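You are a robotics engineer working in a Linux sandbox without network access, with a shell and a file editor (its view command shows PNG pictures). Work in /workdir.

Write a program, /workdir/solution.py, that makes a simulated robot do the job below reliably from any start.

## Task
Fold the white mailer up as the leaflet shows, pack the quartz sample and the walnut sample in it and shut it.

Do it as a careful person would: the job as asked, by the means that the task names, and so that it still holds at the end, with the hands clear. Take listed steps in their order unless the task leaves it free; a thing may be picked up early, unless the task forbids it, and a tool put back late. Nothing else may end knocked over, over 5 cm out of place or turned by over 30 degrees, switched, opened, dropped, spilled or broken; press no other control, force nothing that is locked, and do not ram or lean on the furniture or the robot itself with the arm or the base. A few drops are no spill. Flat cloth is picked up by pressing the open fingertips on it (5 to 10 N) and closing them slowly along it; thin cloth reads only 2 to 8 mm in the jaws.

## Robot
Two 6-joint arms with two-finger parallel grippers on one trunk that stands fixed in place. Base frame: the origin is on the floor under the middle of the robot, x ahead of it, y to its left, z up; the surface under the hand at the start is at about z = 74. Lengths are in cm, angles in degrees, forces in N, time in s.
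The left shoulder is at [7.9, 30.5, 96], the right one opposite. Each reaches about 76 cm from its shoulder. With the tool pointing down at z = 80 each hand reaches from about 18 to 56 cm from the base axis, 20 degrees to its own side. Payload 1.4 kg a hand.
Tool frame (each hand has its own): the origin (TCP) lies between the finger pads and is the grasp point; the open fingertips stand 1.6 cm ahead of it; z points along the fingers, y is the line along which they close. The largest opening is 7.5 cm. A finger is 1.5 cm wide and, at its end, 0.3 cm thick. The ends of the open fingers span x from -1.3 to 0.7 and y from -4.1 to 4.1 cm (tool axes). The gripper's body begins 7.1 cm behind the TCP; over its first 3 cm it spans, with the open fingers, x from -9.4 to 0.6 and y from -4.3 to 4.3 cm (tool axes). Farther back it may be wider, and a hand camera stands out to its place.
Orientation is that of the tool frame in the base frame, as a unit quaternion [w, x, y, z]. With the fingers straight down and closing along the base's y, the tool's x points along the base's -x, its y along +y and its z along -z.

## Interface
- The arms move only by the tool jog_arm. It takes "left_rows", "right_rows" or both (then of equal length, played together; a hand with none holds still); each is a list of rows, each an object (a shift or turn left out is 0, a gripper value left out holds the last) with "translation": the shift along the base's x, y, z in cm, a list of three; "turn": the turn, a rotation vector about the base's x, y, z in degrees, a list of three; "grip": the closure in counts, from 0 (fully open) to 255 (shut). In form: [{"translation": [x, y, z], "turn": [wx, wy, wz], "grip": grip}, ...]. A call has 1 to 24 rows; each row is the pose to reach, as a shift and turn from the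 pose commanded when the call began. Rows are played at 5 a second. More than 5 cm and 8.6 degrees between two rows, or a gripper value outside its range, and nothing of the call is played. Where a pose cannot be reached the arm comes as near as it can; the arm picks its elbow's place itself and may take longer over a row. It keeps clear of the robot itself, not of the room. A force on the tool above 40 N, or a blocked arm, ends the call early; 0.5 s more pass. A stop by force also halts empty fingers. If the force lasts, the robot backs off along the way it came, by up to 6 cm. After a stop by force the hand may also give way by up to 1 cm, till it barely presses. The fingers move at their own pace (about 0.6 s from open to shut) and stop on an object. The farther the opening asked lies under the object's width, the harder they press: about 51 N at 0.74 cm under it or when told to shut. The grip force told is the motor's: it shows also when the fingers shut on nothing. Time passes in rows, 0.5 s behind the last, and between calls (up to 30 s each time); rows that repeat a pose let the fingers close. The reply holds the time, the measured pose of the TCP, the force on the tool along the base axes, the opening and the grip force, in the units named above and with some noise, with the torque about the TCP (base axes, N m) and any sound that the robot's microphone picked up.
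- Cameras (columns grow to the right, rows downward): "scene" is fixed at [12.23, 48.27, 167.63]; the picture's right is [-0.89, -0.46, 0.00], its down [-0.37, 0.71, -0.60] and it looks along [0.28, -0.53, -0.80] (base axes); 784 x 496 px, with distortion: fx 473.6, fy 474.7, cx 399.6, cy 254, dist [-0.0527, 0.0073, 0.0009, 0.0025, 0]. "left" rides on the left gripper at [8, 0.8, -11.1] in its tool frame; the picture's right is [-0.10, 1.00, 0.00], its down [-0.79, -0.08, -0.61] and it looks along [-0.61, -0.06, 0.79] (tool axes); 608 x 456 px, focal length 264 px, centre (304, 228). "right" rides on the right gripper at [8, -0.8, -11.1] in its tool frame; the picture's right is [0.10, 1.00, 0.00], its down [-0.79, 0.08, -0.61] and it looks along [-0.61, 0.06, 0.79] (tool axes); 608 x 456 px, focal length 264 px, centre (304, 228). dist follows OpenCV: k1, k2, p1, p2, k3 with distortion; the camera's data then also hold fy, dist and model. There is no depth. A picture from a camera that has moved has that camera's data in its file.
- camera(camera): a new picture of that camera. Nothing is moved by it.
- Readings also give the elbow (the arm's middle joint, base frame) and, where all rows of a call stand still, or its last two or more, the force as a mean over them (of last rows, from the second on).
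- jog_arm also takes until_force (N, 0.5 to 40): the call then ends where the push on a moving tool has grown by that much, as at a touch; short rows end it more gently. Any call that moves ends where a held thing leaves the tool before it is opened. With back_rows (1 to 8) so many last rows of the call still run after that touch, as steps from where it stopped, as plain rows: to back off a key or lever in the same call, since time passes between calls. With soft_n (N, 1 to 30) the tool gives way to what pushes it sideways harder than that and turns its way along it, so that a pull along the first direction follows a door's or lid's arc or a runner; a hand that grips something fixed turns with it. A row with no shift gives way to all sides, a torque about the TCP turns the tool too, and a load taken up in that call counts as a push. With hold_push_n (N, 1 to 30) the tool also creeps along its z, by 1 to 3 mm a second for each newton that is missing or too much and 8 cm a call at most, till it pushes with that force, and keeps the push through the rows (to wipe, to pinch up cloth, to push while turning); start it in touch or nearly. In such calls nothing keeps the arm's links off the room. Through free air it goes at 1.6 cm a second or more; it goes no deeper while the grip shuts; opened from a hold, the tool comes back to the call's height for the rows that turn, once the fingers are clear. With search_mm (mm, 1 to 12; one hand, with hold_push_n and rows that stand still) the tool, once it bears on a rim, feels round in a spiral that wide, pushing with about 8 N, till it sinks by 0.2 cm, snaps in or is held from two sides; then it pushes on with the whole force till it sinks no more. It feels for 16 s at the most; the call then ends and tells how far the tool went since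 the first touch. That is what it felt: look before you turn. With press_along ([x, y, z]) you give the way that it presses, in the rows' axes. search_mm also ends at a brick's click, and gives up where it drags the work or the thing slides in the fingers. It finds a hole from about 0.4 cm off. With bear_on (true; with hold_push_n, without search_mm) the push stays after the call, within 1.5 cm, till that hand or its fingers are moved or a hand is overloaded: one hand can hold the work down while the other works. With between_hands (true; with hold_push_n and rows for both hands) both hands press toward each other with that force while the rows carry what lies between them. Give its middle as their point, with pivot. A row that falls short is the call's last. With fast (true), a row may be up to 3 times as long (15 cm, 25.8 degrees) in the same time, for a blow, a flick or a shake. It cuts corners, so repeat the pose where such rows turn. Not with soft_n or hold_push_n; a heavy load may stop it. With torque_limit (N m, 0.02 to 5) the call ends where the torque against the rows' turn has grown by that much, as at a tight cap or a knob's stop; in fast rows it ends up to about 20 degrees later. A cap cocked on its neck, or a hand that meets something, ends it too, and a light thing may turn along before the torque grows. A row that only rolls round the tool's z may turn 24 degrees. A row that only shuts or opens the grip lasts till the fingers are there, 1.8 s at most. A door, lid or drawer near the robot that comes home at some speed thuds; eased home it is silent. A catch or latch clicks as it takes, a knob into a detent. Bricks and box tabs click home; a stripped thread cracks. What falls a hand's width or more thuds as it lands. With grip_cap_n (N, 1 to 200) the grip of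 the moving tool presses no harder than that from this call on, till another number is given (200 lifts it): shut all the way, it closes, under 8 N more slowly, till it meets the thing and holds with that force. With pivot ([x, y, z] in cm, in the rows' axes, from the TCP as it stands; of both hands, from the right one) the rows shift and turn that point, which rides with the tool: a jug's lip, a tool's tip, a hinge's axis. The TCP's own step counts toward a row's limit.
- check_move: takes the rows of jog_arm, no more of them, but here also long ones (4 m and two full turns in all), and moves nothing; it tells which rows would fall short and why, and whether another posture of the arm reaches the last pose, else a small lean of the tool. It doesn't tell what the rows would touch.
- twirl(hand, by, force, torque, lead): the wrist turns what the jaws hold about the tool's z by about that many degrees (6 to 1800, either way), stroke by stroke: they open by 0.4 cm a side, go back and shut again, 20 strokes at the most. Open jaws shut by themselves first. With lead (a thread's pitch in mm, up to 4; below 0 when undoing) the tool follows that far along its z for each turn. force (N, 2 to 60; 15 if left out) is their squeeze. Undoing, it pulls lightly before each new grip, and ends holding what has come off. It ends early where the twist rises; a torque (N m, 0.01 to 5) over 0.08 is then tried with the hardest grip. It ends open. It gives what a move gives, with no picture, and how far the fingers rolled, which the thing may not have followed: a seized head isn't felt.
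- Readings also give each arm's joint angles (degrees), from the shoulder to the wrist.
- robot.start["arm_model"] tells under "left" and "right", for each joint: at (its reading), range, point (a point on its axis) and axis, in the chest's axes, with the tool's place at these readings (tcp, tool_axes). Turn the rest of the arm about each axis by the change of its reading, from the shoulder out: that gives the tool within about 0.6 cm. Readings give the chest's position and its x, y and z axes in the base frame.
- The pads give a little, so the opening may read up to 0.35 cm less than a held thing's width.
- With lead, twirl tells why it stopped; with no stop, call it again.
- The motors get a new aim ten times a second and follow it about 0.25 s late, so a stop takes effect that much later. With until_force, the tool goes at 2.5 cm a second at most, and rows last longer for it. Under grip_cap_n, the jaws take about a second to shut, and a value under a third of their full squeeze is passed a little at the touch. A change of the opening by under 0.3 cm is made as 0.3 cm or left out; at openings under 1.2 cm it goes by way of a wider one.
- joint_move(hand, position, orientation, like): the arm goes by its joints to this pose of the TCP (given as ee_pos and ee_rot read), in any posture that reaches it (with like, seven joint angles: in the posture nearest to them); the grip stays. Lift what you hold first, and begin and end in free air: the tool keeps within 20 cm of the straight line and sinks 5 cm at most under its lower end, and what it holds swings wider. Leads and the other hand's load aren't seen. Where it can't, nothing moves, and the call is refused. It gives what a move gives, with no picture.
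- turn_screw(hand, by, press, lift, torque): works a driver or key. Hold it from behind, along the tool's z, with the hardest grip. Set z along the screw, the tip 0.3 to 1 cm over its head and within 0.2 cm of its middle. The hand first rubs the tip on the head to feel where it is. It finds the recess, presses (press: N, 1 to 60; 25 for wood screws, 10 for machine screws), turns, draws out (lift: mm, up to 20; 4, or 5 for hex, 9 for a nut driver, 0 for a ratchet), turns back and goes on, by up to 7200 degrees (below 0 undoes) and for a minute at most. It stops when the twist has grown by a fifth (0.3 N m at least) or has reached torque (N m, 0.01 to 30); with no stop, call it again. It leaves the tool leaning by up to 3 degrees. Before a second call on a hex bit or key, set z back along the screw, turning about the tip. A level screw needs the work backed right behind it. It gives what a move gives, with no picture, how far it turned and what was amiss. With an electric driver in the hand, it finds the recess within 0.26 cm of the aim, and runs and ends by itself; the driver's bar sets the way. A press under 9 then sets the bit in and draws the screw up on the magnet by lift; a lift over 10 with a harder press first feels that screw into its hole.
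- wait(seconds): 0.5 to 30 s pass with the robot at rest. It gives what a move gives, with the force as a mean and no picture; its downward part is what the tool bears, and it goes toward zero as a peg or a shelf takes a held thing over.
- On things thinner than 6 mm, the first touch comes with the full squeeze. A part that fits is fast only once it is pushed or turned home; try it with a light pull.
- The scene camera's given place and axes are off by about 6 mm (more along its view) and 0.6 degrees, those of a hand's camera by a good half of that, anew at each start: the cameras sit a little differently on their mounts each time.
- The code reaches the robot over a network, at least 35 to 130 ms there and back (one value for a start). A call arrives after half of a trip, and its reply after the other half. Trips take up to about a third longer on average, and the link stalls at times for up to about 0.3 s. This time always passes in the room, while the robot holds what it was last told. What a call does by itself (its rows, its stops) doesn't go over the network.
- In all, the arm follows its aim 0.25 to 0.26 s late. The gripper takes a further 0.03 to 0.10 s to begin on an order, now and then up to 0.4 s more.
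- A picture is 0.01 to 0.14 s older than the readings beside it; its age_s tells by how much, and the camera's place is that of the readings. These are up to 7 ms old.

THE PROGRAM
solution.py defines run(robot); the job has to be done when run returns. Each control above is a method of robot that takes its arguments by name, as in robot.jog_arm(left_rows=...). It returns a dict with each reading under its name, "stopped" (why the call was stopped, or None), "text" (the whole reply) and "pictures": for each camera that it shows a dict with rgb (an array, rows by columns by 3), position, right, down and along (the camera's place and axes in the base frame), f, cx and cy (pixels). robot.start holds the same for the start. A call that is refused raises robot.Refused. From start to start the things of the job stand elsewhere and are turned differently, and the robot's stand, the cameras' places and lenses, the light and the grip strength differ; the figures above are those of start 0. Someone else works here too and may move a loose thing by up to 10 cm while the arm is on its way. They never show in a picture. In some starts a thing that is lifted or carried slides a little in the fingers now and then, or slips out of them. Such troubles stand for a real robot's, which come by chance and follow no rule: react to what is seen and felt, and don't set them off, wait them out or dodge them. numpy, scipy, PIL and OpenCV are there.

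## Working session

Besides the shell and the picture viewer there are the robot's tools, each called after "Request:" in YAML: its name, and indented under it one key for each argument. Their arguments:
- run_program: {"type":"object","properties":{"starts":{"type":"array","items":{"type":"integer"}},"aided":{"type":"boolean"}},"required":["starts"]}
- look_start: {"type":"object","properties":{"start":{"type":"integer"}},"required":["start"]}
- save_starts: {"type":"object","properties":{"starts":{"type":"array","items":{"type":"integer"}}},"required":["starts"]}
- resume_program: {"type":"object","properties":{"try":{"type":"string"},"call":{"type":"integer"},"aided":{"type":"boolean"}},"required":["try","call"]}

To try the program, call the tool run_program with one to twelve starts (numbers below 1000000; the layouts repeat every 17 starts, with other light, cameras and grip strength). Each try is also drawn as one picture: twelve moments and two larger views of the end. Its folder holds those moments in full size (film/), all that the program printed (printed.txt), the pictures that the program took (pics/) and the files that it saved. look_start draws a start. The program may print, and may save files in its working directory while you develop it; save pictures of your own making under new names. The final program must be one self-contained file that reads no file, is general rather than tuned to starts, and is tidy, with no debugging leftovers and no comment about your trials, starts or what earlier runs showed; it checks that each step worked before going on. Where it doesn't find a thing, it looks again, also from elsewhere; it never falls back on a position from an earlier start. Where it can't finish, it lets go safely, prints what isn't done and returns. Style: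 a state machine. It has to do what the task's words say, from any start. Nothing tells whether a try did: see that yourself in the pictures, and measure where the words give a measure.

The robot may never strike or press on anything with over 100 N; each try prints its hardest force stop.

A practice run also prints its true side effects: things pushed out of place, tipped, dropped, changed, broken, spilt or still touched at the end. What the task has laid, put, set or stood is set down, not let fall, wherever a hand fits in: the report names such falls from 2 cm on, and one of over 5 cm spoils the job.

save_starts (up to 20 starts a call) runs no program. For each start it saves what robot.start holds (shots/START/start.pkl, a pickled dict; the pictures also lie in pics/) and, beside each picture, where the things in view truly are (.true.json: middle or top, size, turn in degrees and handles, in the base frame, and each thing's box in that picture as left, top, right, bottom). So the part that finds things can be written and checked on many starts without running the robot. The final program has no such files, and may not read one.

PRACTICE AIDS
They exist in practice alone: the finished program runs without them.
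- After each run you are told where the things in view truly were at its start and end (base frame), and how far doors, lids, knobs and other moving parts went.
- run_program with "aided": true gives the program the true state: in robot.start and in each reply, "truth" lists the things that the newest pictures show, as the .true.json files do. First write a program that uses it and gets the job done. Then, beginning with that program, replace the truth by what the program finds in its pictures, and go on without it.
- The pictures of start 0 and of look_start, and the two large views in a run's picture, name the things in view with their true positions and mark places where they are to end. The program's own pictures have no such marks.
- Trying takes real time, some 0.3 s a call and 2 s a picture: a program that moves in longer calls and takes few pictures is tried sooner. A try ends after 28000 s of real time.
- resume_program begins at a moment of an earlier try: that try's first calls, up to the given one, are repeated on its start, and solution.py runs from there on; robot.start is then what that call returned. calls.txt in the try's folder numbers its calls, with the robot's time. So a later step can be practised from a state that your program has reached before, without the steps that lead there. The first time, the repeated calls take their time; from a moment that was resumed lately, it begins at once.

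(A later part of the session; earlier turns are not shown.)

View /workdir/pics/leaf.png

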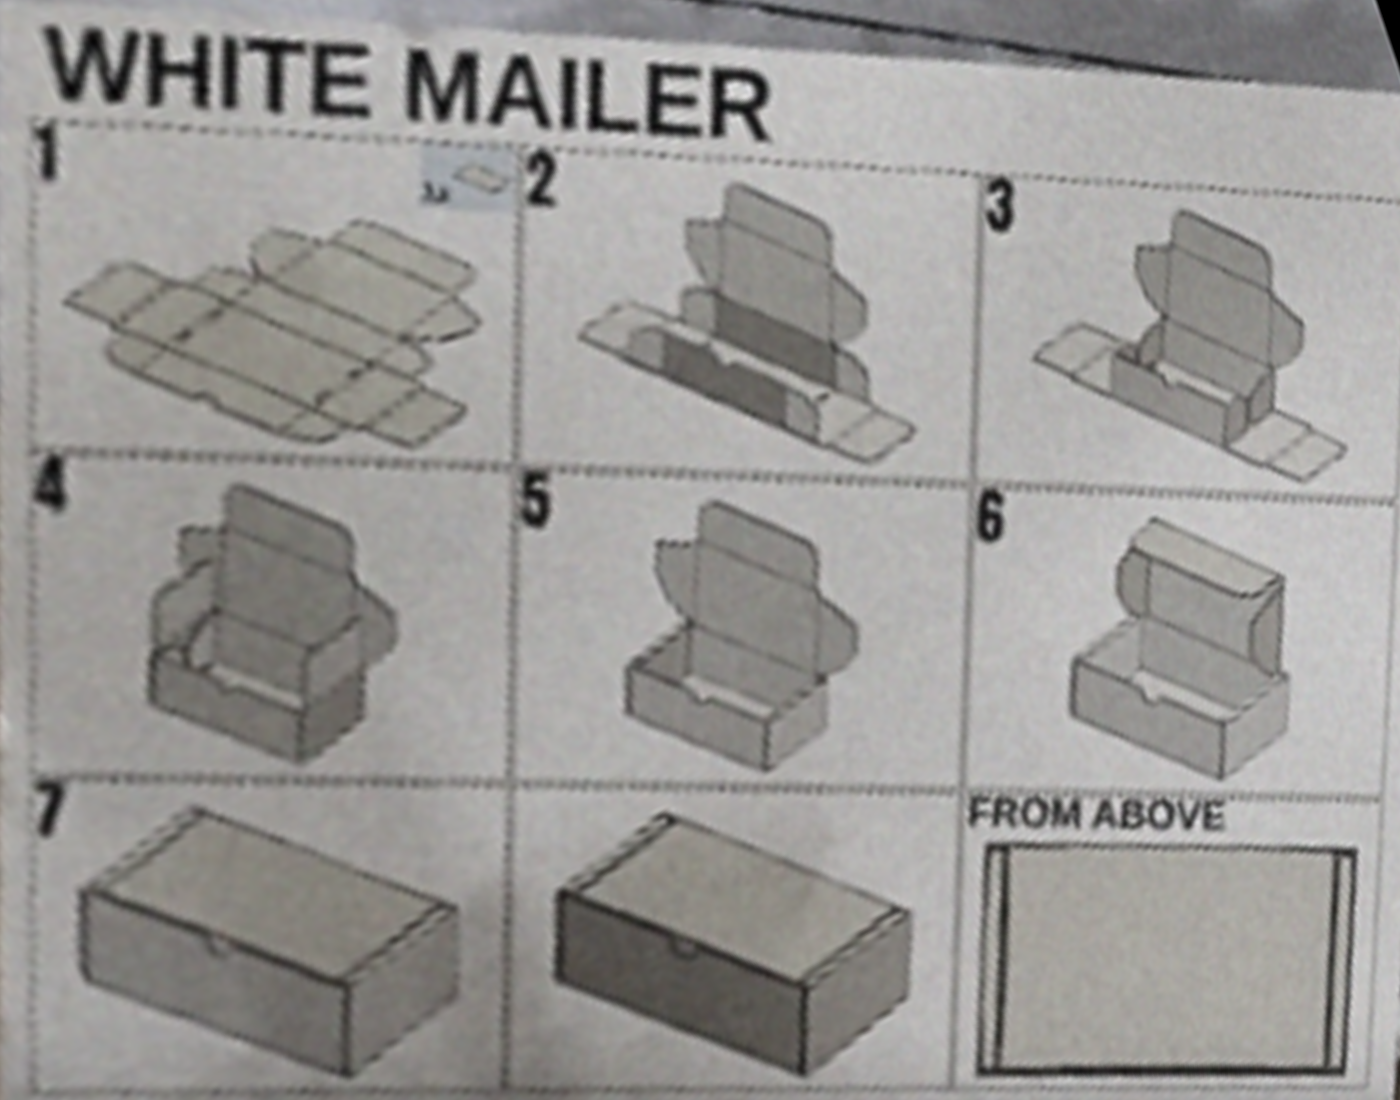

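```bash
cd /workdir; which gcc g++ cc clang; python3 -c "
import pkgutil
print([m.name for m in pkgutil.iter_modules() if 'site-packages' in str(m.module_finder)])
import cv2,scipy,numpy; print(cv2.__version__,scipy.__version__,numpy.__version__)"
mkdir -p dev
cat > dev/base.py <<'EOF'
import math
import numpy as np
import cv2
from scipy.spatial.transform import Rotation as Rot

def rotv(v):
    return Rot.from_rotvec(np.radians(np.asarray(v, float))).as_matrix()
def vrot(R):
    return np.degrees(Rot.from_matrix(R).as_rotvec())
def qmat(q):
    return Rot.from_quat([q[1], q[2], q[3], q[0]]).as_matrix()
def unit(v):
    v = np.asarray(v, float); return v / np.linalg.norm(v)
def frame(z, x):
    z = unit(z); x = np.asarray(x, float); x = unit(x - z * (x @ z))
    return np.column_stack([x, np.cross(z, x), z])
DOWN = frame([0, 0, -1], [-1, 0, 0])
EOF
cat > dev/e1.py <<'EOF'
import pickle, time
class Bot:
    def __init__(s, robot):
        s.r = robot; s.last = robot.start
        s.cmd = {h: (np.array(robot.start[h+'_ee_pos'], float), qmat(robot.start[h+'_ee_rot'])) for h in ('left','right')}
    def go(s, goals, grip=None, **kw):
        n = 1
        for h,(p,R) in goals.items():
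            p0,R0 = s.cmd[h]
            n = max(n, np.linalg.norm(np.array(p)-p0)/4.0, np.linalg.norm(vrot(R@R0.T))/8.0)
        n = int(math.ceil(n)); start = dict(s.cmd); k = 0
        while k < n:
            m = min(24, n-k); a = {}
            for h,(p,R) in goals.items():
                p0,R0 = start[h]; pc,Rc = s.cmd[h]; rows=[]
                for i in range(k+1,k+m+1):
                    pi = p0+(np.array(p)-p0)*i/n; Ri = rotv(vrot(R@R0.T)*i/n)@R0
                    row = dict(translation=(pi-pc).tolist(), turn=vrot(Ri@Rc.T).tolist())
                    if grip and h in grip: row['grip']=grip[h]
                    rows.append(row)
                a[h+'_rows']=rows; s.cmd[h]=(pi,Ri)
            t=time.time()
            s.last = s.r.jog_arm(**a, **kw); k += m
            print('call', time.time()-t, s.last['stopped'], list(s.last.get('pictures',{})))
        return s.last
def run(robot):
    b = Bot(robot); log=[]
    print(dir(robot))
    r = b.go({'left':([35,25,105],DOWN),'right':([30,-5,100],rotv([0,10,0])@DOWN)})
    print(r['text']); print(r.keys())
    t=time.time()
    r = robot.camera(camera='right'); print(time.time()-t, r['text'][:300], r.keys()); log.append(r)
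    print(r.get('truth'))
    r = b.go({'right':([45,-5,100],rotv([0,15,0])@DOWN)}); log.append(robot.camera(camera='right'))
    r = b.go({'right':([40,-8,88],rotv([0,20,0])@DOWN)}); log.append(robot.camera(camera='right'))
    r = b.go({'right':([35,-8,88],rotv([0,0,90])@DOWN), 'left':([35,12,95],DOWN)}); log.append(robot.camera(camera='right'))
    print(r['text'])
    r = b.go({'right':([35,-8,95],rotv([45,0,0])@rotv([0,0,90])@DOWN), 'left':([35,8,95],DOWN)}); log.append(robot.camera(camera='right'))
    print(r['text'])
    r = b.go({'left':([35,8,95],DOWN)},grip={'left':255}); robot.wait(seconds=1); log.append(robot.camera(camera='right'))
    r = b.go({'left':([35,8,95],rotv([0,0,-90])@DOWN)},grip={'left':255}); log.append(robot.camera(camera='right'))
    log.append(robot.camera(camera='left'))
    r = b.go({'left':([35,8,95],rotv([0,0,-90])@DOWN)},grip={'left':0}); robot.wait(seconds=1); log.append(robot.camera(camera='right'))
    print(robot.check_move(left_rows=[dict(translation=[50,0,-10])]))
    pickle.dump(log,open('log.pkl','wb'))
EOF
cat dev/base.py dev/e1.py > solution.py
```

```text
['OpenGL', 'PIL', 'absl', 'etils', 'fsspec', 'glfw', 'importlib_resources', 'mujoco', 'numpy', 'scipy', 'typing_extensions', 'zipp']
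4.12.0 1.16.1 2.3.5which: no gcc in (/usr/local/sbin:/usr/local/bin:/usr/sbin:/usr/bin:/sbin:/bin)
which: no g++ in (/usr/local/sbin:/usr/local/bin:/usr/sbin:/usr/bin:/sbin:/bin)
which: no cc in (/usr/local/sbin:/usr/local/bin:/usr/sbin:/usr/bin:/sbin:/bin)
which: no clang in (/usr/local/sbin:/usr/local/bin:/usr/sbin:/usr/bin:/sbin:/bin)
```

Request:
run_program:
  starts: [15]
  aided: true

```text
start 15: the program ran to its end; ended at 20 s after 20 calls; force stops 0; side effects: none; picture: runs/002_start15/film.png
truly, at the start (base frame, cm): white mailer middle [44.5, -3.3, 74.1], turned -92.0 degrees; quartz sample middle [50.2, 36.2, 74.9], turned -170.0 degrees; white mailer inside top [44.9, -3.3, 74.3], turned -92.0 degrees; walnut sample middle [46.2, -32.1, 74.9], turned -80.0 degrees; white mailer right inner wall middle [43.6, -23.2, 74.1], turned to 0.0 degrees (shut 90.0, open 0.0); white mailer left inner wall middle [45.3, 16.6, 74.1], turned to 0.0 degrees (shut 90.0, open 0.0); white mailer right wall top middle [43.8, -19.7, 74.1], turned to 0.0 degrees (shut 90.0, open 0.0); white mailer right front ear middle [35.3, -14.9, 74.1], turned to -0.0 degrees (shut 90.0, open 0.0)
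truly, at the end (base frame, cm): white mailer middle [44.5, -3.3, 74.1], turned -92.0 degrees; quartz sample middle [50.2, 36.2, 74.9], turned -170.0 degrees; white mailer inside top [44.9, -3.3, 74.3], turned -92.0 degrees; walnut sample middle [46.2, -32.1, 74.9], turned -80.0 degrees; white mailer left front ear middle [36.3, 9.1, 74.1], turned to -0.0 degrees (shut 90.0, open 0.0); white mailer left wall top middle [45.2, 13.2, 74.1], turned to 0.0 degrees (shut 90.0, open 0.0); white mailer left inner wall middle [45.3, 16.6, 74.1], turned to 0.0 degrees (shut 90.0, open 0.0); white mailer left outer wall middle [45.0, 9.7, 74.1], turned to -0.0 degrees (shut 90.0, open 0.0); white mailer front wall middle [35.7, -2.9, 74.1], turned to 0.0 degrees (shut 90.0, open 0.0); white mailer right front ear middle [35.3, -14.9, 74.1], turned to -0.0 degrees (shut 90.0, open 0.0); white mailer left back ear middle [53.6, 8.4, 74.1], turned to 0.0 degrees (shut 90.0, open 0.0); white mailer back wall middle [53.3, -3.6, 74.1], turned to -0.0 degrees (shut 90.0, open 0.0); white mailer right wall top middle [43.8, -19.7, 74.1], turned to 0.0 degrees (shut 90.0, open 0.0); white mailer right outer wall middle [43.9, -16.3, 74.1], turned to -0.0 degrees (shut 90.0, open 0.0); white mailer right inner wall middle [43.6, -23.2, 74.1], turned to 0.0 degrees (shut 90.0, open 0.0); white mailer left lid wing middle [62.4, 7.0, 74.1], turned to 0.0 degrees (shut 90.0, open 0.0)
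truly, parts that move: white mailer right inner wall turns from 90 (shut) to 0 (open) degrees: 0 at the start, 0 to 0 on the way, 0 at the end; white mailer left inner wall turns from 90 (shut) to 0 (open) degrees: 0 at the start, 0 to 0 on the way, 0 at the end; white mailer right wall top turns from 90 (shut) to 0 (open) degrees: 0 at the start, 0 to 0 on the way, 0 at the end; white mailer right front ear turns from 90 (shut) to 0 (open) degrees: -0 at the start, -0 to -0 on the way, -0 at the end; white mailer front wall turns from 90 (shut) to 0 (open) degrees: 0 at the start, 0 to 0 on the way, 0 at the end; white mailer right outer wall turns from 90 (shut) to 0 (open) degrees: -0 at the start, -0 to -0 on the way, -0 at the end; white mailer right back ear turns from 90 (shut) to 0 (open) degrees: 0 at the start, 0 to 0 on the way, 0 at the end; white mailer left wall top turns from 90 (shut) to 0 (open) degrees: 0 at the start, 0 to 0 on the way, 0 at the end
 74.9], 'size': [10.0, 5.0, 1.8], 'yaw': -80.0, 'tilt': 0, 'foot_top_z': [74.0, 75.8]}, {'name': 'white mailer left front ear', 'centre': [36.3, 9.1, 74.1], 'handles': [[36.8, 11.0, 74.1]], 'moves': 'turns', 'axis': [1.0, -0.04, 0.0], 'pivot': [36.0, 6.6, 74.1], 'now': -0.0, 'shut_open': [90.0, 0.0]}, {'name': 'white mailer left wall top', 'centre': [45.2, 13.2, 74.1], 'moves': 'turns', 'axis': [1.0, -0.04, 0.0], 'pivot': [45.1, 12.9, 74.1], 'now': 0.0, 'shut_open': [90.0, 0.0]}, {'name': 'white mailer left inner wall', 'centre': [45.3, 16.6, 74.1], 'handles': [[45.4, 19.0, 74.1]], 'moves': 'turns', 'axis': [1.0, -0.04, 0.0], 'pivot': [45.2, 13.5, 74.1], 'now': 0.0, 'shut_open': [90.0, 0.0]}, {'name': 'white mailer left outer wall', 'centre': [45.0, 9.7, 74.1], 'moves': 'turns', 'axis': [1.0, -0.04, 0.0],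 'pivot': [44.9, 6.6, 74.1], 'now': -0.0, 'shut_open': [90.0, 0.0]}, {'name': 'white mailer front wall', 'centre': [35.7, -2.9, 74.1], 'moves': 'turns', 'axis': [0.04, 1.0, 0.0], 'pivot': [38.8, -3.0, 74.1], 'now': 0.0, 'shut_open': [90.0, 0.0]}, {'name': 'white mailer right front ear', 'centre': [35.3, -14.9, 74.1], 'handles': [[35.6, -16.8, 74.1]], 'moves': 'turns', 'axis': [-1.0, 0.04, 0.0], 'pivot': [35.2, -12.4, 74.1], 'now': -0.0, 'shut_open': [90.0, 0.0]}, {'name': 'white mailer left back ear', 'centre': [53.6, 8.4, 74.1], 'handles': [[53.3, 10.3, 74.1]], 'moves': 'turns', 'axis': [1.0, -0.04, 0.0], 'pivot': [53.7, 5.8, 74.1], 'now': 0.0, 'shut_open': [90.0, 0.0]}, {'name': 'white mailer back wall', 'centre': [53.3, -3.6, 74.1], 'moves': 'turns', 'axis': [-0.04, -1.0, 0.0], 'pivot': [50.1, -3.5, 74.1], 'now': -0.0, 'shut_open': [90.0, 0.0]}, {'name': 'white mailer right wall top', 'centre': [43.8, -19.7, 74.1], 'moves': 'turns', 'axis': [-1.0, 0.04, 0.0], 'pivot': [43.8, -19.4, 74.1], 'now': 0.0, 'shut_open': [90.0, 0.0]}, {'name': 'white mailer right outer wall', 'centre': [43.9, -16.3, 74.1], 'moves': 'turns', 'axis': [-1.0, 0.04, 0.0], 'pivot': [44.0, -13.1, 74.1], 'now': -0.0, 'shut_open': [90.0, 0.0]}, {'name': 'white mailer right inner wall', 'centre': [43.6, -23.2, 74.1], 'handles': [[43.5, -25.5, 74.1]], 'moves': 'turns', 'axis': [-1.0, 0.04, 0.0], 'pivot': [43.8, -20.1, 74.1], 'now': 0.0, 'shut_open': [90.0, 0.0]}, {'name': 'white mailer left lid wing', 'centre': [62.4, 7.0, 74.1], 'handles': [[63.6, 9.2, 74.1]], 'moves': 'turns', 'axis': [1.0, -0.04, 0.0], 'pivot': [62.1, 4.7, 74.1], 'now': 0.0, 'shut_open': [90.0, 0.0]}], 'pictures': {}}
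```

```bash
cd /workdir; ls -R runs/002_start15; cut -c1-400 runs/002_start15/printed.txt | head -70; cut -c1-200 runs/002_start15/calls.txt | head -30; python3 -c "import mujoco; print(mujoco.__version__)"
```

```text
runs/002_start15:
calls.txt
film
film.png
log.pkl
pics
printed.txt
solution.py

runs/002_start15/film:
00_0s.png
01_0s.png
02_5s.png
03_5s.png
04_5s.png
05_10s.png
06_10s.png
07_17s.png
08_17s.png
09_17s.png
10_20s.png
11_20s.png

runs/002_start15/pics:
000_left.json
000_left.png
000_right.json
000_right.png
000_scene.json
000_scene.png
002_right.json
002_right.png
004_right.json
004_right.png
007_right.json
007_right.png
009_right.json
009_right.png
012_right.json
012_right.png
015_right.json
015_right.png
018_right.json
018_right.png
019_left.json
019_left.png
022_right.json
022_right.png
['Refused', '__class__', '__delattr__', '__dict__', '__dir__', '__doc__', '__eq__', '__firstlineno__', '__format__', '__ge__', '__getattr__', '__getattribute__', '__getstate__', '__gt__', '__hash__', '__init__', '__init_subclass__', '__le__', '__lt__', '__module__', '__ne__', '__new__', '__reduce__', '__reduce_ex__', '__repr__', '__setattr__', '__sizeof__', '__static_attributes__', '__str__', '__s
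call 1.621230125427246 None []
time_s: 2.4
left_ee_pos: [34.6, 30.68, 102.7]
left_ee_rot: [0.004, 0.003, 1.0, -0.001]
left_contact_force: [-1.3, 0.7, 0.5]
left_moment: [-0.04, -0.01, -0.02]
left_opening: 7.5
left_grasp_force: 0.0
left_joint angles: [-1.2, 13.4, 0.0, 78.7, 87.4, 89.9, -1.5]
left_elbow: [14.1, 30.2, 121.7]
left hand out of reach, approached as far as the arm can: row 9 (row 9: joint 4 at its end (1 is at the shoulder); short by 0.9 cm and 0.0 degrees)
right_ee_pos: [29.08, -14.55, 100.26]
right_ee_rot: [-0.06, -0.003, 0.998, 0.001]
right_contact_force: [-2.8, -1.6, -1.8]
right_moment: [0.02, -0.01, 0.02]
right_opening: 7.5
right_grasp_force: 0.1
right_joint angles: [27.7, 15.2, 0.0, 83.7, 87.2, 86.8, 27.2]
right_elbow: [13.9, -25.78, 121.48]
right hand out of reach, approached as far as the arm can: row 9 (row 9: joint 4 at its end (1 is at the shoulder); short by 1.9 cm and 1.0 degrees)
left joints allow a turn about the tool's z of: [120.0, -120.0]
right joints allow a turn about the tool's z of: [90.0, -150.0]
chest position: [-0.01, 0.0, 96.01]
chest axes: [[1.0, 0.0, 0.0], [0.0, 1.0, 0.0], [0.0, 0.0, 1.0]]
dict_keys(['stopped', 'text', 'time_s', 'left_ee_pos', 'left_ee_rot', 'left_contact_force', 'left_moment', 'left_opening', 'left_grasp_force', 'left_joint angles', 'left_elbow', 'left hand out of reach, approached as far as the arm can', 'right_ee_pos', 'right_ee_rot', 'right_contact_force', 'right_moment', 'right_opening', 'right_grasp_force', 'right_joint angles', 'right_elbow', 'right hand out 
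0.5971875190734863 taken dict_keys(['stopped', 'text', 'taken', 'truth', 'pictures'])
[{'name': 'white mailer', 'centre': [44.5, -3.3, 74.1], 'size': [19.6, 11.3, 0.3], 'yaw': -92.0, 'tilt': 0, 'foot_top_z': [74.0, 74.3]}, {'name': 'quartz sample', 'centre': [50.2, 36.2, 74.9], 'size': [10.0, 5.0, 1.8], 'yaw': -170.0, 'tilt': 0, 'foot_top_z': [74.0, 75.8]}, {'name': 'white mailer inside', 'top': [44.9, -3.3, 74.3], 'size': [15.2, 8.6], 'yaw': -92.0}, {'name': 'walnut sample', 'cent
call 0.5267138481140137 None []
call 0.8790807723999023 None []
call 1.7776257991790771 None []
time_s: 8.2
left_ee_pos: [34.48, 17.66, 92.81]
left_ee_rot: [0.001, 0.003, 1.0, -0.002]
left_contact_force: [0.5, 0.5, 1.2]
left_moment: [-0.03, 0.04, 0.0]
left_opening: 7.5
left_grasp_force: 0.0
left_joint angles: [20.5, 18.1, 0.0, 95.3, 66.4, 89.8, 20.3]
left_elbow: [15.61, 26.42, 121.09]
right_ee_pos: [19.62, -17.58, 88.15]
right_ee_rot: [0.042, -0.705, 0.706, 0.043]
right_contact_force: [0.2, -0.5, 1.5]
right_moment: [-0.01, -0.01, -0.04]
right_opening: 7.5
right_grasp_force: 0.0
right_joint angles: [47.3, -13.2, 0.0, 138.2, 49.9, 85.2, -42.3]
right_elbow: [3.31, -32.99, 121.7]
left joints allow a turn about the tool's z of: [140.0, -100.0]
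right joints allow a turn about the tool's z of: [180.0, -70.0]
chest position: [-0.01, 0.0, 96.01]
chest axes: [[1.0, 0.0, 0.0], [0.0, 1.0, 0.0], [0.0, 0.0, 1.0]]
call 1.1962122917175293 None []
time_s: 10.2
left_ee_pos: [34.63, 13.69, 92.76]
left_ee_rot: [0.003, 0.003, 1.0, -0.003]
left_contact_force: [-3.3, 1.9, -1.3]
left_moment: [-0.05, 0.0, -0.01]
left_opening: 7.5
left_grasp_force: 0.0
left_joint angles: [26.2, 21.6, 0.0, 90.6, 67.3, 89.8, 26.0]
left_elbow: [16.49, 24.79, 120.51]
right_ee_pos: [19.63, -17.56, 95.08]
right_ee_rot: [-0.31, 0.636, -0.636, -0.31]
right_contact_force: [-0.8, 0.5, -2.4]
right_moment: [-0.04, -0.01, -0.02]
right_opening: 7.5
right_grasp_force: 0.0
right_joint angles: [8.6, -34.1, 0.0, 142.0, 61.2, 38.9, -76.1]
right_elbow: [-6.69, -31.89, 117.91]
1 2.4 s jog_arm
2 2.6 s camera
3 3.4 s jog_arm
4 3.6 s camera
5 5.0 s jog_arm
6 5.2 s camera
7 8.2 s jog_arm
8 8.4 s camera
9 10.2 s jog_arm
10 10.4 s camera
11 11.6 s jog_arm
12 13.3 s wait
13 13.4 s camera
14 16.5 s jog_arm
15 16.7 s camera
16 16.8 s camera
17 18.1 s jog_arm
18 19.7 s wait
19 19.9 s camera
20 20.0 s check_move
3.10.0
```

```bash
cd /workdir; cat > dev/mont.py <<'EOF'
import sys
from PIL import Image, ImageDraw
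out,cols,scale=sys.argv[1],int(sys.argv[2]),float(sys.argv[3]); fs=sys.argv[4:]
ims=[Image.open(f).convert('RGB') for f in fs]
ims=[i.resize((int(i.width*scale),int(i.height*scale)),Image.LANCZOS) for i in ims]
w=max(i.width for i in ims);h=max(i.height for i in ims)
M=Image.new('RGB',(w*cols,h*((len(ims)+cols-1)//cols)))
for j,im in enumerate(ims):
    ImageDraw.Draw(im).text((4,4),fs[j].split('/')[-1],fill=(255,0,0)); M.paste(im,((j%cols)*w,(j//cols)*h))
M.save(out)
EOF
python3 dev/mont.py pics/a.png 3 0.85 runs/002_start15/pics/0{02,04,07,09,12,15,18,19,22}_*.png
```

```text
(no output)
```

View /workdir/pics/a.png

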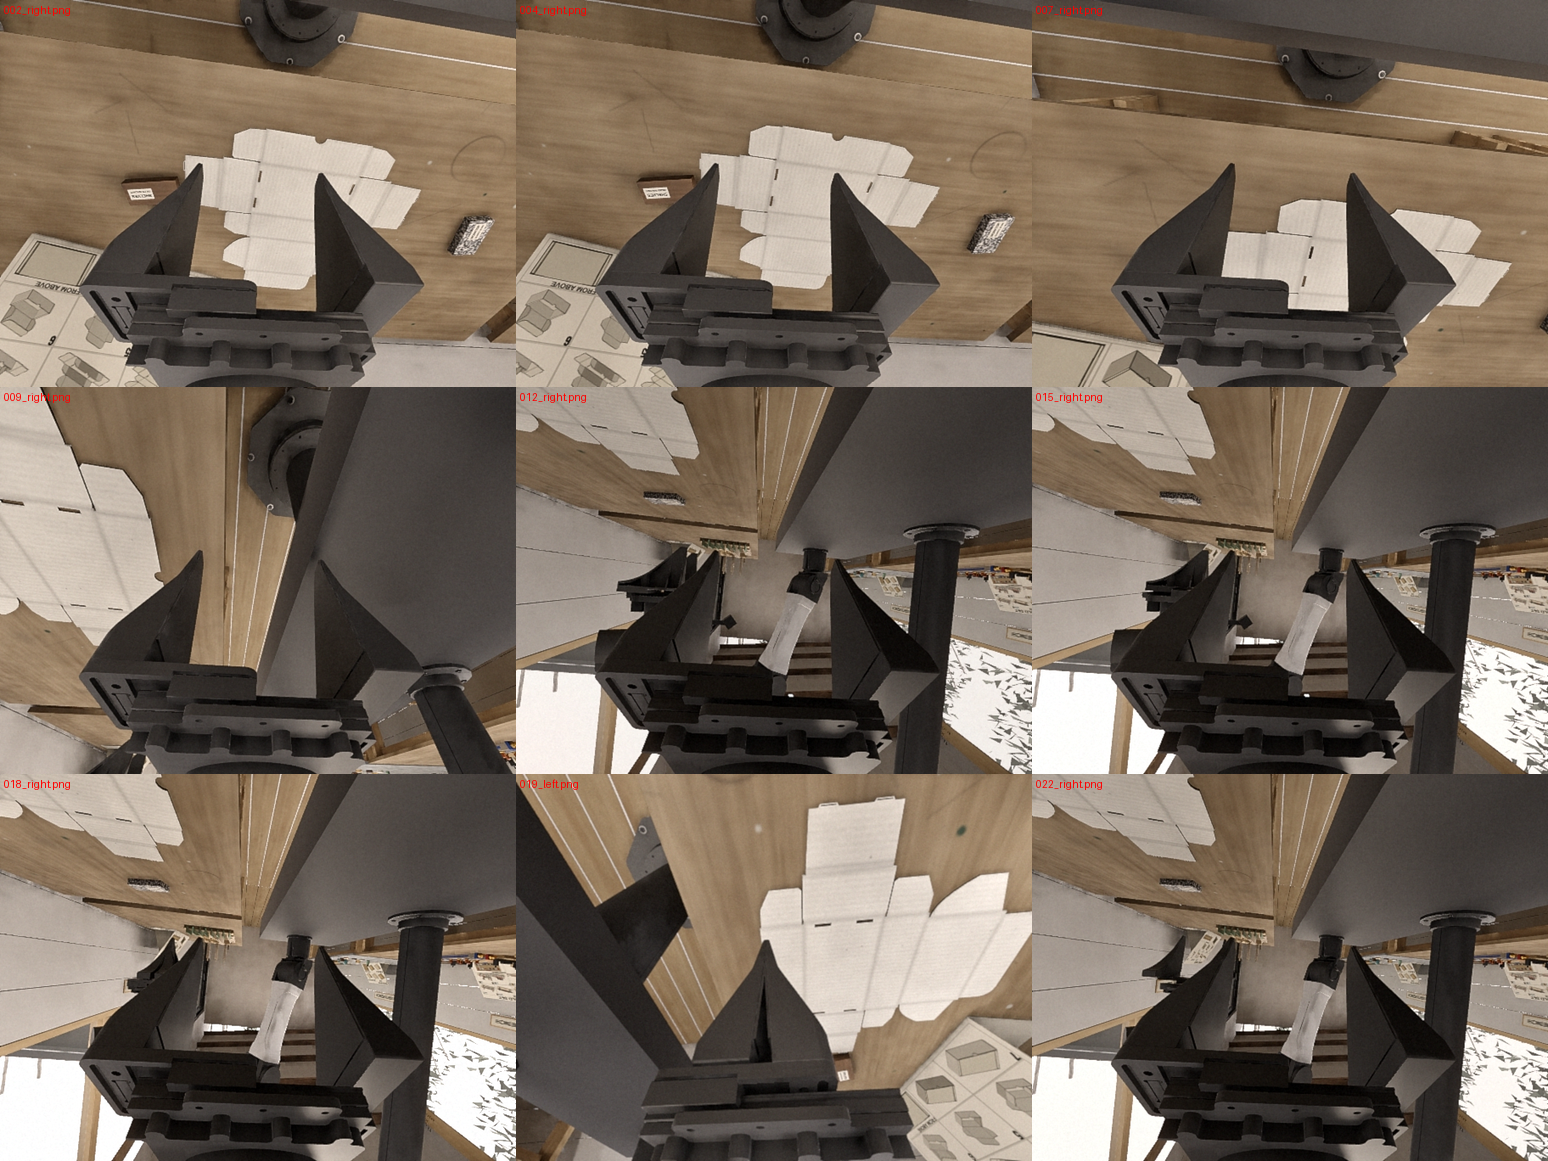

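```bash
cd /workdir; cat > dev/kin.py <<'EOF'

# ---- arm kinematics
BASE = {'left': np.array([6.0, 30.0, 96.0]), 'right': np.array([6.0, -30.0, 96.0])}
L0, L1, L2, L3, ELBOW_OFF = 2.0, 26.4, 25.23, 7.4, 13.77
WRIST = np.array([-4.45, 0.0, -16.6])
LOW = np.array([-148, -88, 2, -88, -88, -118.0])
HIGH = np.array([173, 118, 175, 88, 88, 118.0])

def ik(hand, p, R):
    """Joint angles (yaw, shoulder, elbow, pitch, side, roll), or None out of reach."""
    w = p + R @ WRIST - BASE[hand]
    yaw = math.atan2(w[1], w[0])
    c, s = math.cos(yaw), math.sin(yaw)
    A = np.array([[c, s, 0], [-s, c, 0], [0, 0, 1]]) @ R
    z = A[:, 2]
    side = math.asin(max(-1, min(1, z[1])))
    pitch = math.atan2(z[0], z[2]) % (2 * math.pi)
    n = np.array([math.cos(pitch), 0, -math.sin(pitch)])
    roll = math.atan2(-(n @ A[:, 1]), n @ A[:, 0])
    r = math.hypot(w[0], w[1]) - L0 - L3 * math.sin(pitch)
    h = w[2] - L3 * math.cos(pitch)
    d2 = r * r + h * h
    k = (d2 - L1 * L1 - L2 * L2) / (2 * L1 * L2)
    if abs(k) > 1:
        return None
    bend = math.acos(k)
    sh = math.atan2(r, h) - math.atan2(L2 * math.sin(bend), L1 + L2 * k)
    q = np.degrees([yaw, sh, bend, pitch - sh - bend, side, roll])
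    q[2] += ELBOW_OFF
    q[3] -= ELBOW_OFF
    return q

def margin(hand, p, R):
    q = ik(hand, np.asarray(p, float), R)
    if q is None:
        return -90.0
    return float(min((q - LOW).min(), (HIGH - q).min(), q[2] - ELBOW_OFF - 10))
EOF
cat dev/base.py dev/kin.py > /tmp/k.py; cat >> /tmp/k.py <<'EOF'
print(ik('left',np.array([30.76, 37.21, 95.09]),qmat([-0.004, -0.002, 1.0, 0.003])).round(1),[-13.6, 6.8, 0.0, 104.0, 69.4, 90.5, -13.4])
print(ik('right',np.array([19.63, -17.56, 95.08]),qmat([-0.31, 0.636, -0.636, -0.31])).round(1),[8.6, -34.1, 0.0, 142.0, 61.2, 38.9, -76.1])
print(ik('right',np.array([19.62, -17.58, 88.15]),qmat([0.042, -0.705, 0.706, 0.043])).round(1),[47.3, -13.2, 0.0, 138.2, 49.9, 85.2, -42.3])
import json,collections
D=collections.defaultdict(list)
for i in range(17):
    T={}
    for c in ['scene','left','right']:
        for t in json.load(open(f'shots/{i}/pics/000_{c}.true.json'))['things']: T[t['name']]=t
    m=T['white mailer']; 
    if 'white mailer left inner wall' not in T or 'white mailer right inner wall' not in T: continue
    l,r=T['white mailer left inner wall'],T['white mailer right inner wall']
    d=sum(np.array(r[k]).reshape(-1)-np.array(l[k]).reshape(-1) for k in ['centre','pivot','handles'])
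    a=math.atan2(d[1],d[0]); R=rotv([0,0,np.degrees(a)]); c=np.array(m['centre'])
    for n,t in T.items():
        for k in ['centre','pivot','handles','top']:
            if k in t and 'mailer' in n: D[n[13:],k].append((np.array(t[k]).reshape(-1)-c)@R)
for k in sorted(D): print(k,np.mean(D[k],0).round(2)[:2],len(D[k]))
EOF
python3 /tmp/k.py
```

```text
[ 13.7   7.  104.   69.4   0.4  13.4] [-13.6, 6.8, 0.0, 104.0, 69.4, 90.5, -13.4]
[  8.8 -34.1 141.9  61.1  51.1 -75.9] [8.6, -34.1, 0.0, 142.0, 61.2, 38.9, -76.1]
[ 47.4 -13.1 138.2  49.9   4.7 -42.3] [47.3, -13.2, 0.0, 138.2, 49.9, 85.2, -42.3]
('', 'centre') [0. 0.] 6
('back wall', 'centre') [0.01 8.78] 4
('back wall', 'pivot') [-0.01  5.66] 4
('front wall', 'centre') [ 0.   -8.78] 4
('front wall', 'pivot') [-0.01 -5.67] 4
('inside', 'top') [-0.01  0.38] 6
('left back ear', 'centre') [-12.03   8.63] 4
('left back ear', 'handles') [-13.93   8.25] 4
('left back ear', 'pivot') [-9.48  8.86] 4
('left front ear', 'centre') [-11.99  -8.7 ] 4
('left front ear', 'handles') [-13.96  -8.28] 4
('left front ear', 'pivot') [-9.48 -8.9 ] 4
('left inner wall', 'centre') [-19.91  -0.03] 6
('left inner wall', 'handles') [-22.26  -0.03] 6
('left inner wall', 'pivot') [-1.683e+01 -1.000e-02] 6
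('left outer wall', 'centre') [-12.98  -0.04] 4
('left outer wall', 'pivot') [-9.84 -0.02] 4
('left wall top', 'centre') [-16.49   0.  ] 5
('left wall top', 'pivot') [-16.13   0.02] 5
('right back ear', 'centre') [11.99  8.63] 4
('right back ear', 'handles') [13.94  8.26] 4
('right back ear', 'pivot') [9.5  8.84] 4
('right front ear', 'centre') [12.02 -8.69] 6
('right front ear', 'handles') [13.94 -8.29] 6
('right front ear', 'pivot') [ 9.49 -8.9 ] 6
('right inner wall', 'centre') [19.92 -0.02] 6
('right inner wall', 'handles') [22.25 -0.04] 6
('right inner wall', 'pivot') [ 1.681e+01 -1.000e-02] 6
('right outer wall', 'centre') [1.3e+01 1.0e-02] 5
('right outer wall', 'pivot') [ 9.86 -0.02] 5
('right wall top', 'centre') [16.48 -0.03] 6
('right wall top', 'pivot') [16.15 -0.03] 6
```

```bash
cd /workdir; cat > dev/rig.py <<'EOF'

HANDS = ('left', 'right')

class Rig:
    """Moves the hands along absolute poses and keeps track of what is commanded."""
    def __init__(self, robot):
        self.robot = robot
        self.last = robot.start
        self.cmd = {h: self.read(h) for h in HANDS}
        self.heard = []

    def read(self, hand):
        return np.array(self.last[hand + '_ee_pos'], float), qmat(self.last[hand + '_ee_rot'])

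    def play(self, paths, step=3.0, turn=7.0, grip=None, hold=0, **kw):
        """paths: for each hand a list of (p, R) of equal length."""
        hands = list(paths)
        rows = {h: [] for h in hands}
        prev = {h: self.cmd[h] for h in hands}
        for k in range(len(paths[hands[0]])):
            n = 1
            for h in hands:
                p, R = paths[h][k]
                n = max(n, np.linalg.norm(p - prev[h][0]) / step, np.linalg.norm(vrot(R @ prev[h][1].T)) / turn)
            n = int(math.ceil(n - 1e-6))
            for h in hands:
                (p0, R0), (p, R) = prev[h], paths[h][k]
                w = vrot(R @ R0.T)
                rows[h] += [(p0 + (p - p0) * i / n, rotv(w * i / n) @ R0) for i in range(1, n + 1)]
                prev[h] = (np.array(p, float), R)
        for h in hands:
            rows[h] += [rows[h][-1]] * hold
            m = min(margin(h, *r) for r in rows[h])
            if m < 0: print('WARN unreachable', h, round(m, 1), rows[h][-1][0].round(1))
        total = len(rows[hands[0]])
        for k in range(0, total, 24):
            args = {}
            for h in hands:
                pc, Rc = self.cmd[h]
                part = rows[h][k:k + 24]
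                args[h + '_rows'] = [dict(translation=(p - pc).tolist(), turn=vrot(R @ Rc.T).tolist()) for p, R in part]
                if grip and h in grip:
                    for row in args[h + '_rows']:
                        row['grip'] = int(grip[h])
                self.cmd[h] = part[-1]
            self.last = self.robot.jog_arm(**args, **kw)
            note(self, 'jog')
            short = any('reach' in key for key in self.last)
            if self.last['stopped'] or short or 'hold_push_n' in kw:
                for h in hands:
                    self.cmd[h] = self.read(h)
            if self.last['stopped'] or short:
                return False
        return True

    def move(self, goals, **kw):
        return self.play({h: [(np.array(g[0], float), g[1])] for h, g in goals.items()}, **kw)

    def grip(self, grips, **kw):
        return self.move({h: self.cmd[h] for h in grips}, grip=grips, **kw)

    def wait(self, s):
        self.last = self.robot.wait(seconds=s)
        note(self, 'wait')

    def look(self, camera):
        reply = self.robot.camera(camera=camera)
        pic = reply['pictures'][camera]
        note(self, 'pic', camera, pic, reply)
        return pic
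EOF
cat > dev/dbg.py <<'EOF'

import pickle, atexit
LOG = []
NCALL = [0]
KNOWN = ('stopped','text','time_s','pictures','truth','chest position','chest axes','taken')
def note(rig, kind, camera=None, pic=None, reply=None):
    NCALL[0] += 1
    r = reply or rig.last
    e = dict(kind=kind, n=NCALL[0], camera=camera, pic=pic, truth=r.get('truth'), cmd=dict(rig.cmd), last={k: v for k, v in rig.last.items() if k not in ('pictures','truth','arm_model')})
    LOG.append(e)
    if kind != 'pic':
        extra = {k: v for k, v in r.items() if k not in KNOWN and not any(k.endswith(s) for s in ('ee_pos','ee_rot','contact_force','moment','opening','grasp_force','joint angles','elbow',"tool's z of"))}
        if extra or r['stopped']: out('   !', NCALL[0], r['stopped'], extra)
OUT = []
def out(*a):
    OUT.append(' '.join(str(x) for x in a))
    open('out.txt', 'w').write('\n'.join(OUT) + '\n')
def dump():
    pickle.dump(LOG, open('log.pkl', 'wb'))
SHORT = {'front wall':'F','back wall':'B','left front ear':'lfe','right front ear':'rfe','left back ear':'lbe','right back ear':'rbe','left outer wall':'lo','left wall top':'lt','left inner wall':'li','right outer wall':'ro','right wall top':'rt','right inner wall':'ri','left lid wing':'lw','right lid wing':'rw'}
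def truth_of(rig):
    for e in LOG[::-1]:
        if e['truth']: return {t['name']: t for t in e['truth']}
    return {t['name']: t for t in rig.robot.start.get('truth', [])}
def show(rig, tag=''):
    T = truth_of(rig); s = ''
    m = T.get('white mailer')
    if m: s += f"{m['centre']} y{m['yaw']} t{m['tilt']} "
    s += ' '.join(f"{SHORT.get(n[13:], n[13:])}={t['now']:.0f}" for n, t in T.items() if 'now' in t and abs(t['now']) > 0.5)
    L = rig.last
    out(f"[{NCALL[0]} t={L['time_s']}] {tag}: {s}")
def showarm(rig, h):
    L = rig.last; p, R = rig.read(h)
    out(f"      {h} read-cmd {(p - rig.cmd[h][0]).round(2)} {vrot(R @ rig.cmd[h][1].T).round(1)} p {p} F {L[h+'_contact_force']} open {L[h+'_opening']}")
def run(robot):
    try:
        main(Rig(robot))
    finally:
        dump()
EOF
cat > dev/e2.py <<'EOF'

def main(g):
    for h,ps in (('right',[([42,-14,90],[0,-15,0],0),([50,-12,88],[0,-25,0],0),([58,-8,88],[0,-35,0],0),([42,-10,84],[0,-15,0],0),([40,-12,86],[0,-10,0],80),([45,-20,84],[0,-10,0],90),([36,-8,82],[0,0,0],40),([36,-8,82],[0,-40,0],40),([36,-8,82],[30,0,0],0),([36,-8,82],[0,0,0],130),([30,-25,95],[0,0,0],0)]),
                 ('left',[([42,6,90],[0,-15,0],0),([50,6,88],[0,-25,0],0),([60,2,88],[0,-35,0],0),([66,2,84],[0,-40,0],0),([42,4,84],[0,-15,0],0),([40,6,86],[0,-10,0],-80),([45,12,84],[0,-10,0],-90),([36,0,82],[0,0,0],-40),([36,0,82],[0,-40,0],-40),([36,0,82],[-30,0,0],0),([36,0,82],[0,0,0],-130),([30,25,95],[0,0,0],0)])):
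        for p,t,yaw in ps:
            g.move({h:(p,rotv(t)@rotv([0,0,yaw])@DOWN)},grip={h:255},hold=1); showarm(g,h); g.look(h)
    g.look('scene')
    # the right hand looks at the left one
    RR = frame([0,1,-0.6],[0,0,-1]) 
    RR = rotv([40,0,0])@DOWN
    g.move({'right':([36,-6,92],rotv([60,0,0])@DOWN),'left':([30,12,90],DOWN)},hold=1)
    for gr in (255,0):
        for yaw in (0,-90):
            g.move({'left':([30,12,90],rotv([0,0,yaw])@DOWN)},grip={'left':gr},hold=4); g.look('right')
EOF
cat dev/base.py dev/kin.py dev/rig.py dev/dbg.py dev/e2.py > solution.py
```

```text
(no output)
```

Request:
run_program:
  starts: [15]
  aided: true

```text
start 15: the program ran to its end; ended at 83 s after 56 calls; force stops 0; side effects: none; picture: runs/003_start15/film.png
truly, at the start (base frame, cm): white mailer middle [44.5, -3.3, 74.1], turned -92.0 degrees; quartz sample middle [50.2, 36.2, 74.9], turned -170.0 degrees; white mailer inside top [44.9, -3.3, 74.3], turned -92.0 degrees; walnut sample middle [46.2, -32.1, 74.9], turned -80.0 degrees; white mailer right inner wall middle [43.6, -23.2, 74.1], turned to 0.0 degrees (shut 90.0, open 0.0); white mailer left inner wall middle [45.3, 16.6, 74.1], turned to 0.0 degrees (shut 90.0, open 0.0); white mailer right wall top middle [43.8, -19.7, 74.1], turned to 0.0 degrees (shut 90.0, open 0.0); white mailer right front ear middle [35.3, -14.9, 74.1], turned to -0.0 degrees (shut 90.0, open 0.0)
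truly, at the end (base frame, cm): white mailer middle [44.5, -3.3, 74.1], turned -92.0 degrees; quartz sample middle [50.2, 36.2, 74.9], turned -170.0 degrees; white mailer inside top [44.9, -3.3, 74.3], turned -92.0 degrees; walnut sample middle [46.2, -32.1, 74.9], turned -80.0 degrees; white mailer left front ear middle [36.3, 9.1, 74.1], turned to -0.0 degrees (shut 90.0, open 0.0); white mailer front wall middle [35.7, -2.9, 74.1], turned to 0.0 degrees (shut 90.0, open 0.0); white mailer right front ear middle [35.3, -14.9, 74.1], turned to -0.0 degrees (shut 90.0, open 0.0); white mailer left wall top middle [45.2, 13.2, 74.1], turned to 0.0 degrees (shut 90.0, open 0.0); white mailer left outer wall middle [45.0, 9.7, 74.1], turned to -0.0 degrees (shut 90.0, open 0.0); white mailer right outer wall middle [43.9, -16.3, 74.1], turned to -0.0 degrees (shut 90.0, open 0.0); white mailer left inner wall middle [45.3, 16.6, 74.1], turned to 0.0 degrees (shut 90.0, open 0.0); white mailer right wall top middle [43.8, -19.7, 74.1], turned to 0.0 degrees (shut 90.0, open 0.0); white mailer back wall middle [53.3, -3.6, 74.1], turned to -0.0 degrees (shut 90.0, open 0.0); white mailer right inner wall middle [43.6, -23.2, 74.1], turned to 0.0 degrees (shut 90.0, open 0.0); white mailer right back ear middle [52.6, -15.6, 74.1], turned to 0.0 degrees (shut 90.0, open 0.0); white mailer left back ear middle [53.6, 8.4, 74.1], turned to 0.0 degrees (shut 90.0, open 0.0)
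truly, parts that move: white mailer right inner wall turns from 90 (shut) to 0 (open) degrees: 0 at the start, 0 to 0 on the way, 0 at the end; white mailer left inner wall turns from 90 (shut) to 0 (open) degrees: 0 at the start, 0 to 0 on the way, 0 at the end; white mailer right wall top turns from 90 (shut) to 0 (open) degrees: 0 at the start, 0 to 0 on the way, 0 at the end; white mailer right front ear turns from 90 (shut) to 0 (open) degrees: -0 at the start, -0 to -0 on the way, -0 at the end; white mailer right outer wall turns from 90 (shut) to 0 (open) degrees: -0 at the start, -0 to -0 on the way, -0 at the end; white mailer right back ear turns from 90 (shut) to 0 (open) degrees: 0 at the start, 0 to 0 on the way, 0 at the end; white mailer front wall turns from 90 (shut) to 0 (open) degrees: 0 at the start, 0 to 0 on the way, 0 at the end; white mailer back wall turns from 90 (shut) to 0 (open) degrees: -0 at the start, -0 to -0 on the way, -0 at the end
WARN unreachable left -90.0 [60.  2. 88.]
WARN unreachable left -90.0 [66.  2. 84.]
```

```bash
cd /workdir; cut -c1-250 runs/003_start15/out.txt; ls runs/003_start15/pics/*.png | wc -l; python3 dev/mont.py pics/a.png 4 0.62 $(ls runs/003_start15/pics/*.png | tail -n +4 | sed -n '1,8p;13,15p;19p;25,28p')
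```

```text
      right read-cmd [-0.17  0.    0.09] [0.2 0.2 0.5] p [ 41.83 -14.    90.09] F [-2.9, -1.2, -0.5] open 0.0
      right read-cmd [-0.19  0.07  0.03] [ 0.3  0.3 -0.2] p [ 49.81 -11.93  88.03] F [-4.2, -1.1, 0.1] open 0.0
      right read-cmd [-0.06  0.05  0.12] [ 0.4  0.1 -0. ] p [57.94 -7.95 88.12] F [-4.0, -2.6, -0.3] open 0.0
      right read-cmd [ 0.08 -0.02 -0.06] [-0.4 -0.2  0.2] p [ 42.08 -10.02  83.94] F [3.0, 2.2, 0.1] open 0.0
      right read-cmd [ 0.02 -0.01 -0.08] [ 0.   0.1 -0.1] p [ 40.02 -12.01  85.92] F [4.1, 1.7, 0.1] open 0.0
      right read-cmd [-0.06 -0.11  0.16] [-0.1 -0.1 -0.3] p [ 44.94 -20.11  84.16] F [-2.8, -0.6, 0.2] open 0.0
      right read-cmd [ 0.19 -0.05  0.11] [ 0.2 -0.4  0.4] p [36.19 -8.05 82.11] F [-0.1, -1.0, 0.4] open 0.0
      right read-cmd [-0.11 -0.04 -0.14] [-0.2  0.4  0.2] p [35.89 -8.04 81.86] F [1.2, 2.3, -1.2] open 0.0
      right read-cmd [ 0.15 -0.04  0.07] [-0.3 -0.5  0.4] p [36.15 -8.04 82.07] F [-2.7, -1.0, 0.3] open 0.0
      right read-cmd [-0.11 -0.02 -0.04] [-0.   0.3 -0.4] p [35.89 -8.02 81.96] F [1.5, 1.8, -0.6] open 0.0
      right read-cmd [ 0.05  0.11 -0.08] [-0.2  0.1  0.3] p [ 30.05 -24.89  94.92] F [0.0, 0.4, -0.6] open 0.0
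      left read-cmd [ 0.05 -0.1   0.03] [-0.2  0.1 -0.5] p [42.05  5.9  90.03] F [-3.7, 1.9, -0.4] open 0.0
      left read-cmd [-0.02 -0.09  0.08] [-0.2  0.4  0.1] p [49.98  5.91 88.08] F [3.0, -2.4, -0.2] open 0.0
   ! 27 None {'left hand out of reach, approached as far as the arm can': 'row 4 (row 4: the arm is stretched; short by 0.4 cm and 0.0 degrees)'}
      left read-cmd [0. 0. 0.] [0. 0. 0.] p [59.59  1.91 87.96] F [-0.4, -0.2, 0.6] open 0.0
   ! 29 None {'left hand out of reach, approached as far as the arm can': 'row 1 (row 1: the arm is stretched; short by 1.7 cm and 1.0 degrees)'}
      left read-cmd [0. 0. 0.] [0. 0. 0.] p [60.09  2.1  87.68] F [0.2, 0.3, 1.3] open 0.0
      left read-cmd [ 0.05  0.25 -0.34] [ 0.7 -0.2 -0.4] p [42.05  4.25 83.66] F [3.3, -1.8, -0.7] open 0.0
      left read-cmd [ 0.2   0.13 -0.3 ] [-0.  -0.2  0.2] p [40.2   6.13 85.7 ] F [2.4, -2.6, -0.6] open 0.0
      left read-cmd [ 0.18  0.25 -0.13] [-0.  -0.2  0.3] p [45.18 12.25 83.87] F [-2.8, 1.2, 0.7] open 0.0
      left read-cmd [ 0.26  0.06 -0.14] [-0.  -0.4 -0.6] p [3.626e+01 6.000e-02 8.186e+01] F [-2.4, 2.3, 0.2] open 0.0
      left read-cmd [-0.01  0.15 -0.45] [ 0.2  0.1 -0.1] p [35.99  0.15 81.55] F [1.9, -2.7, -1.2] open 0.0
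      left read-cmd [ 0.18  0.23 -0.2 ] [ 0.5 -0.6 -0.2] p [36.18  0.23 81.8 ] F [-3.2, 1.5, 0.3] open 0.0
      left read-cmd [-0.06  0.19 -0.35] [0.  0.5 0.1] p [35.94  0.19 81.65] F [0.1, 0.5, -0.2] open 0.0
      left read-cmd [ 0.32  0.21 -0.3 ] [ 0.2 -0.3 -0.7] p [30.32 25.21 94.7 ] F [2.6, -0.2, 0.0] open 0.0
   ! 49 None {'left_mean force': [-2.01, 1.4, -0.29], 'right_mean force': [-0.74, -0.22, 0.8]}
   ! 51 None {'left_mean force': [1.94, -1.8, 0.06], 'right_mean force': [-0.9, -0.36, 0.65]}
   ! 53 None {'left_mean force': [2.27, -1.39, -0.09], 'right_mean force': [-0.88, -0.51, 0.4]}
   ! 55 None {'left_mean force': [0.42, 0.18, -0.27], 'right_mean force': [-0.36, -0.33, 0.51]}
31
```

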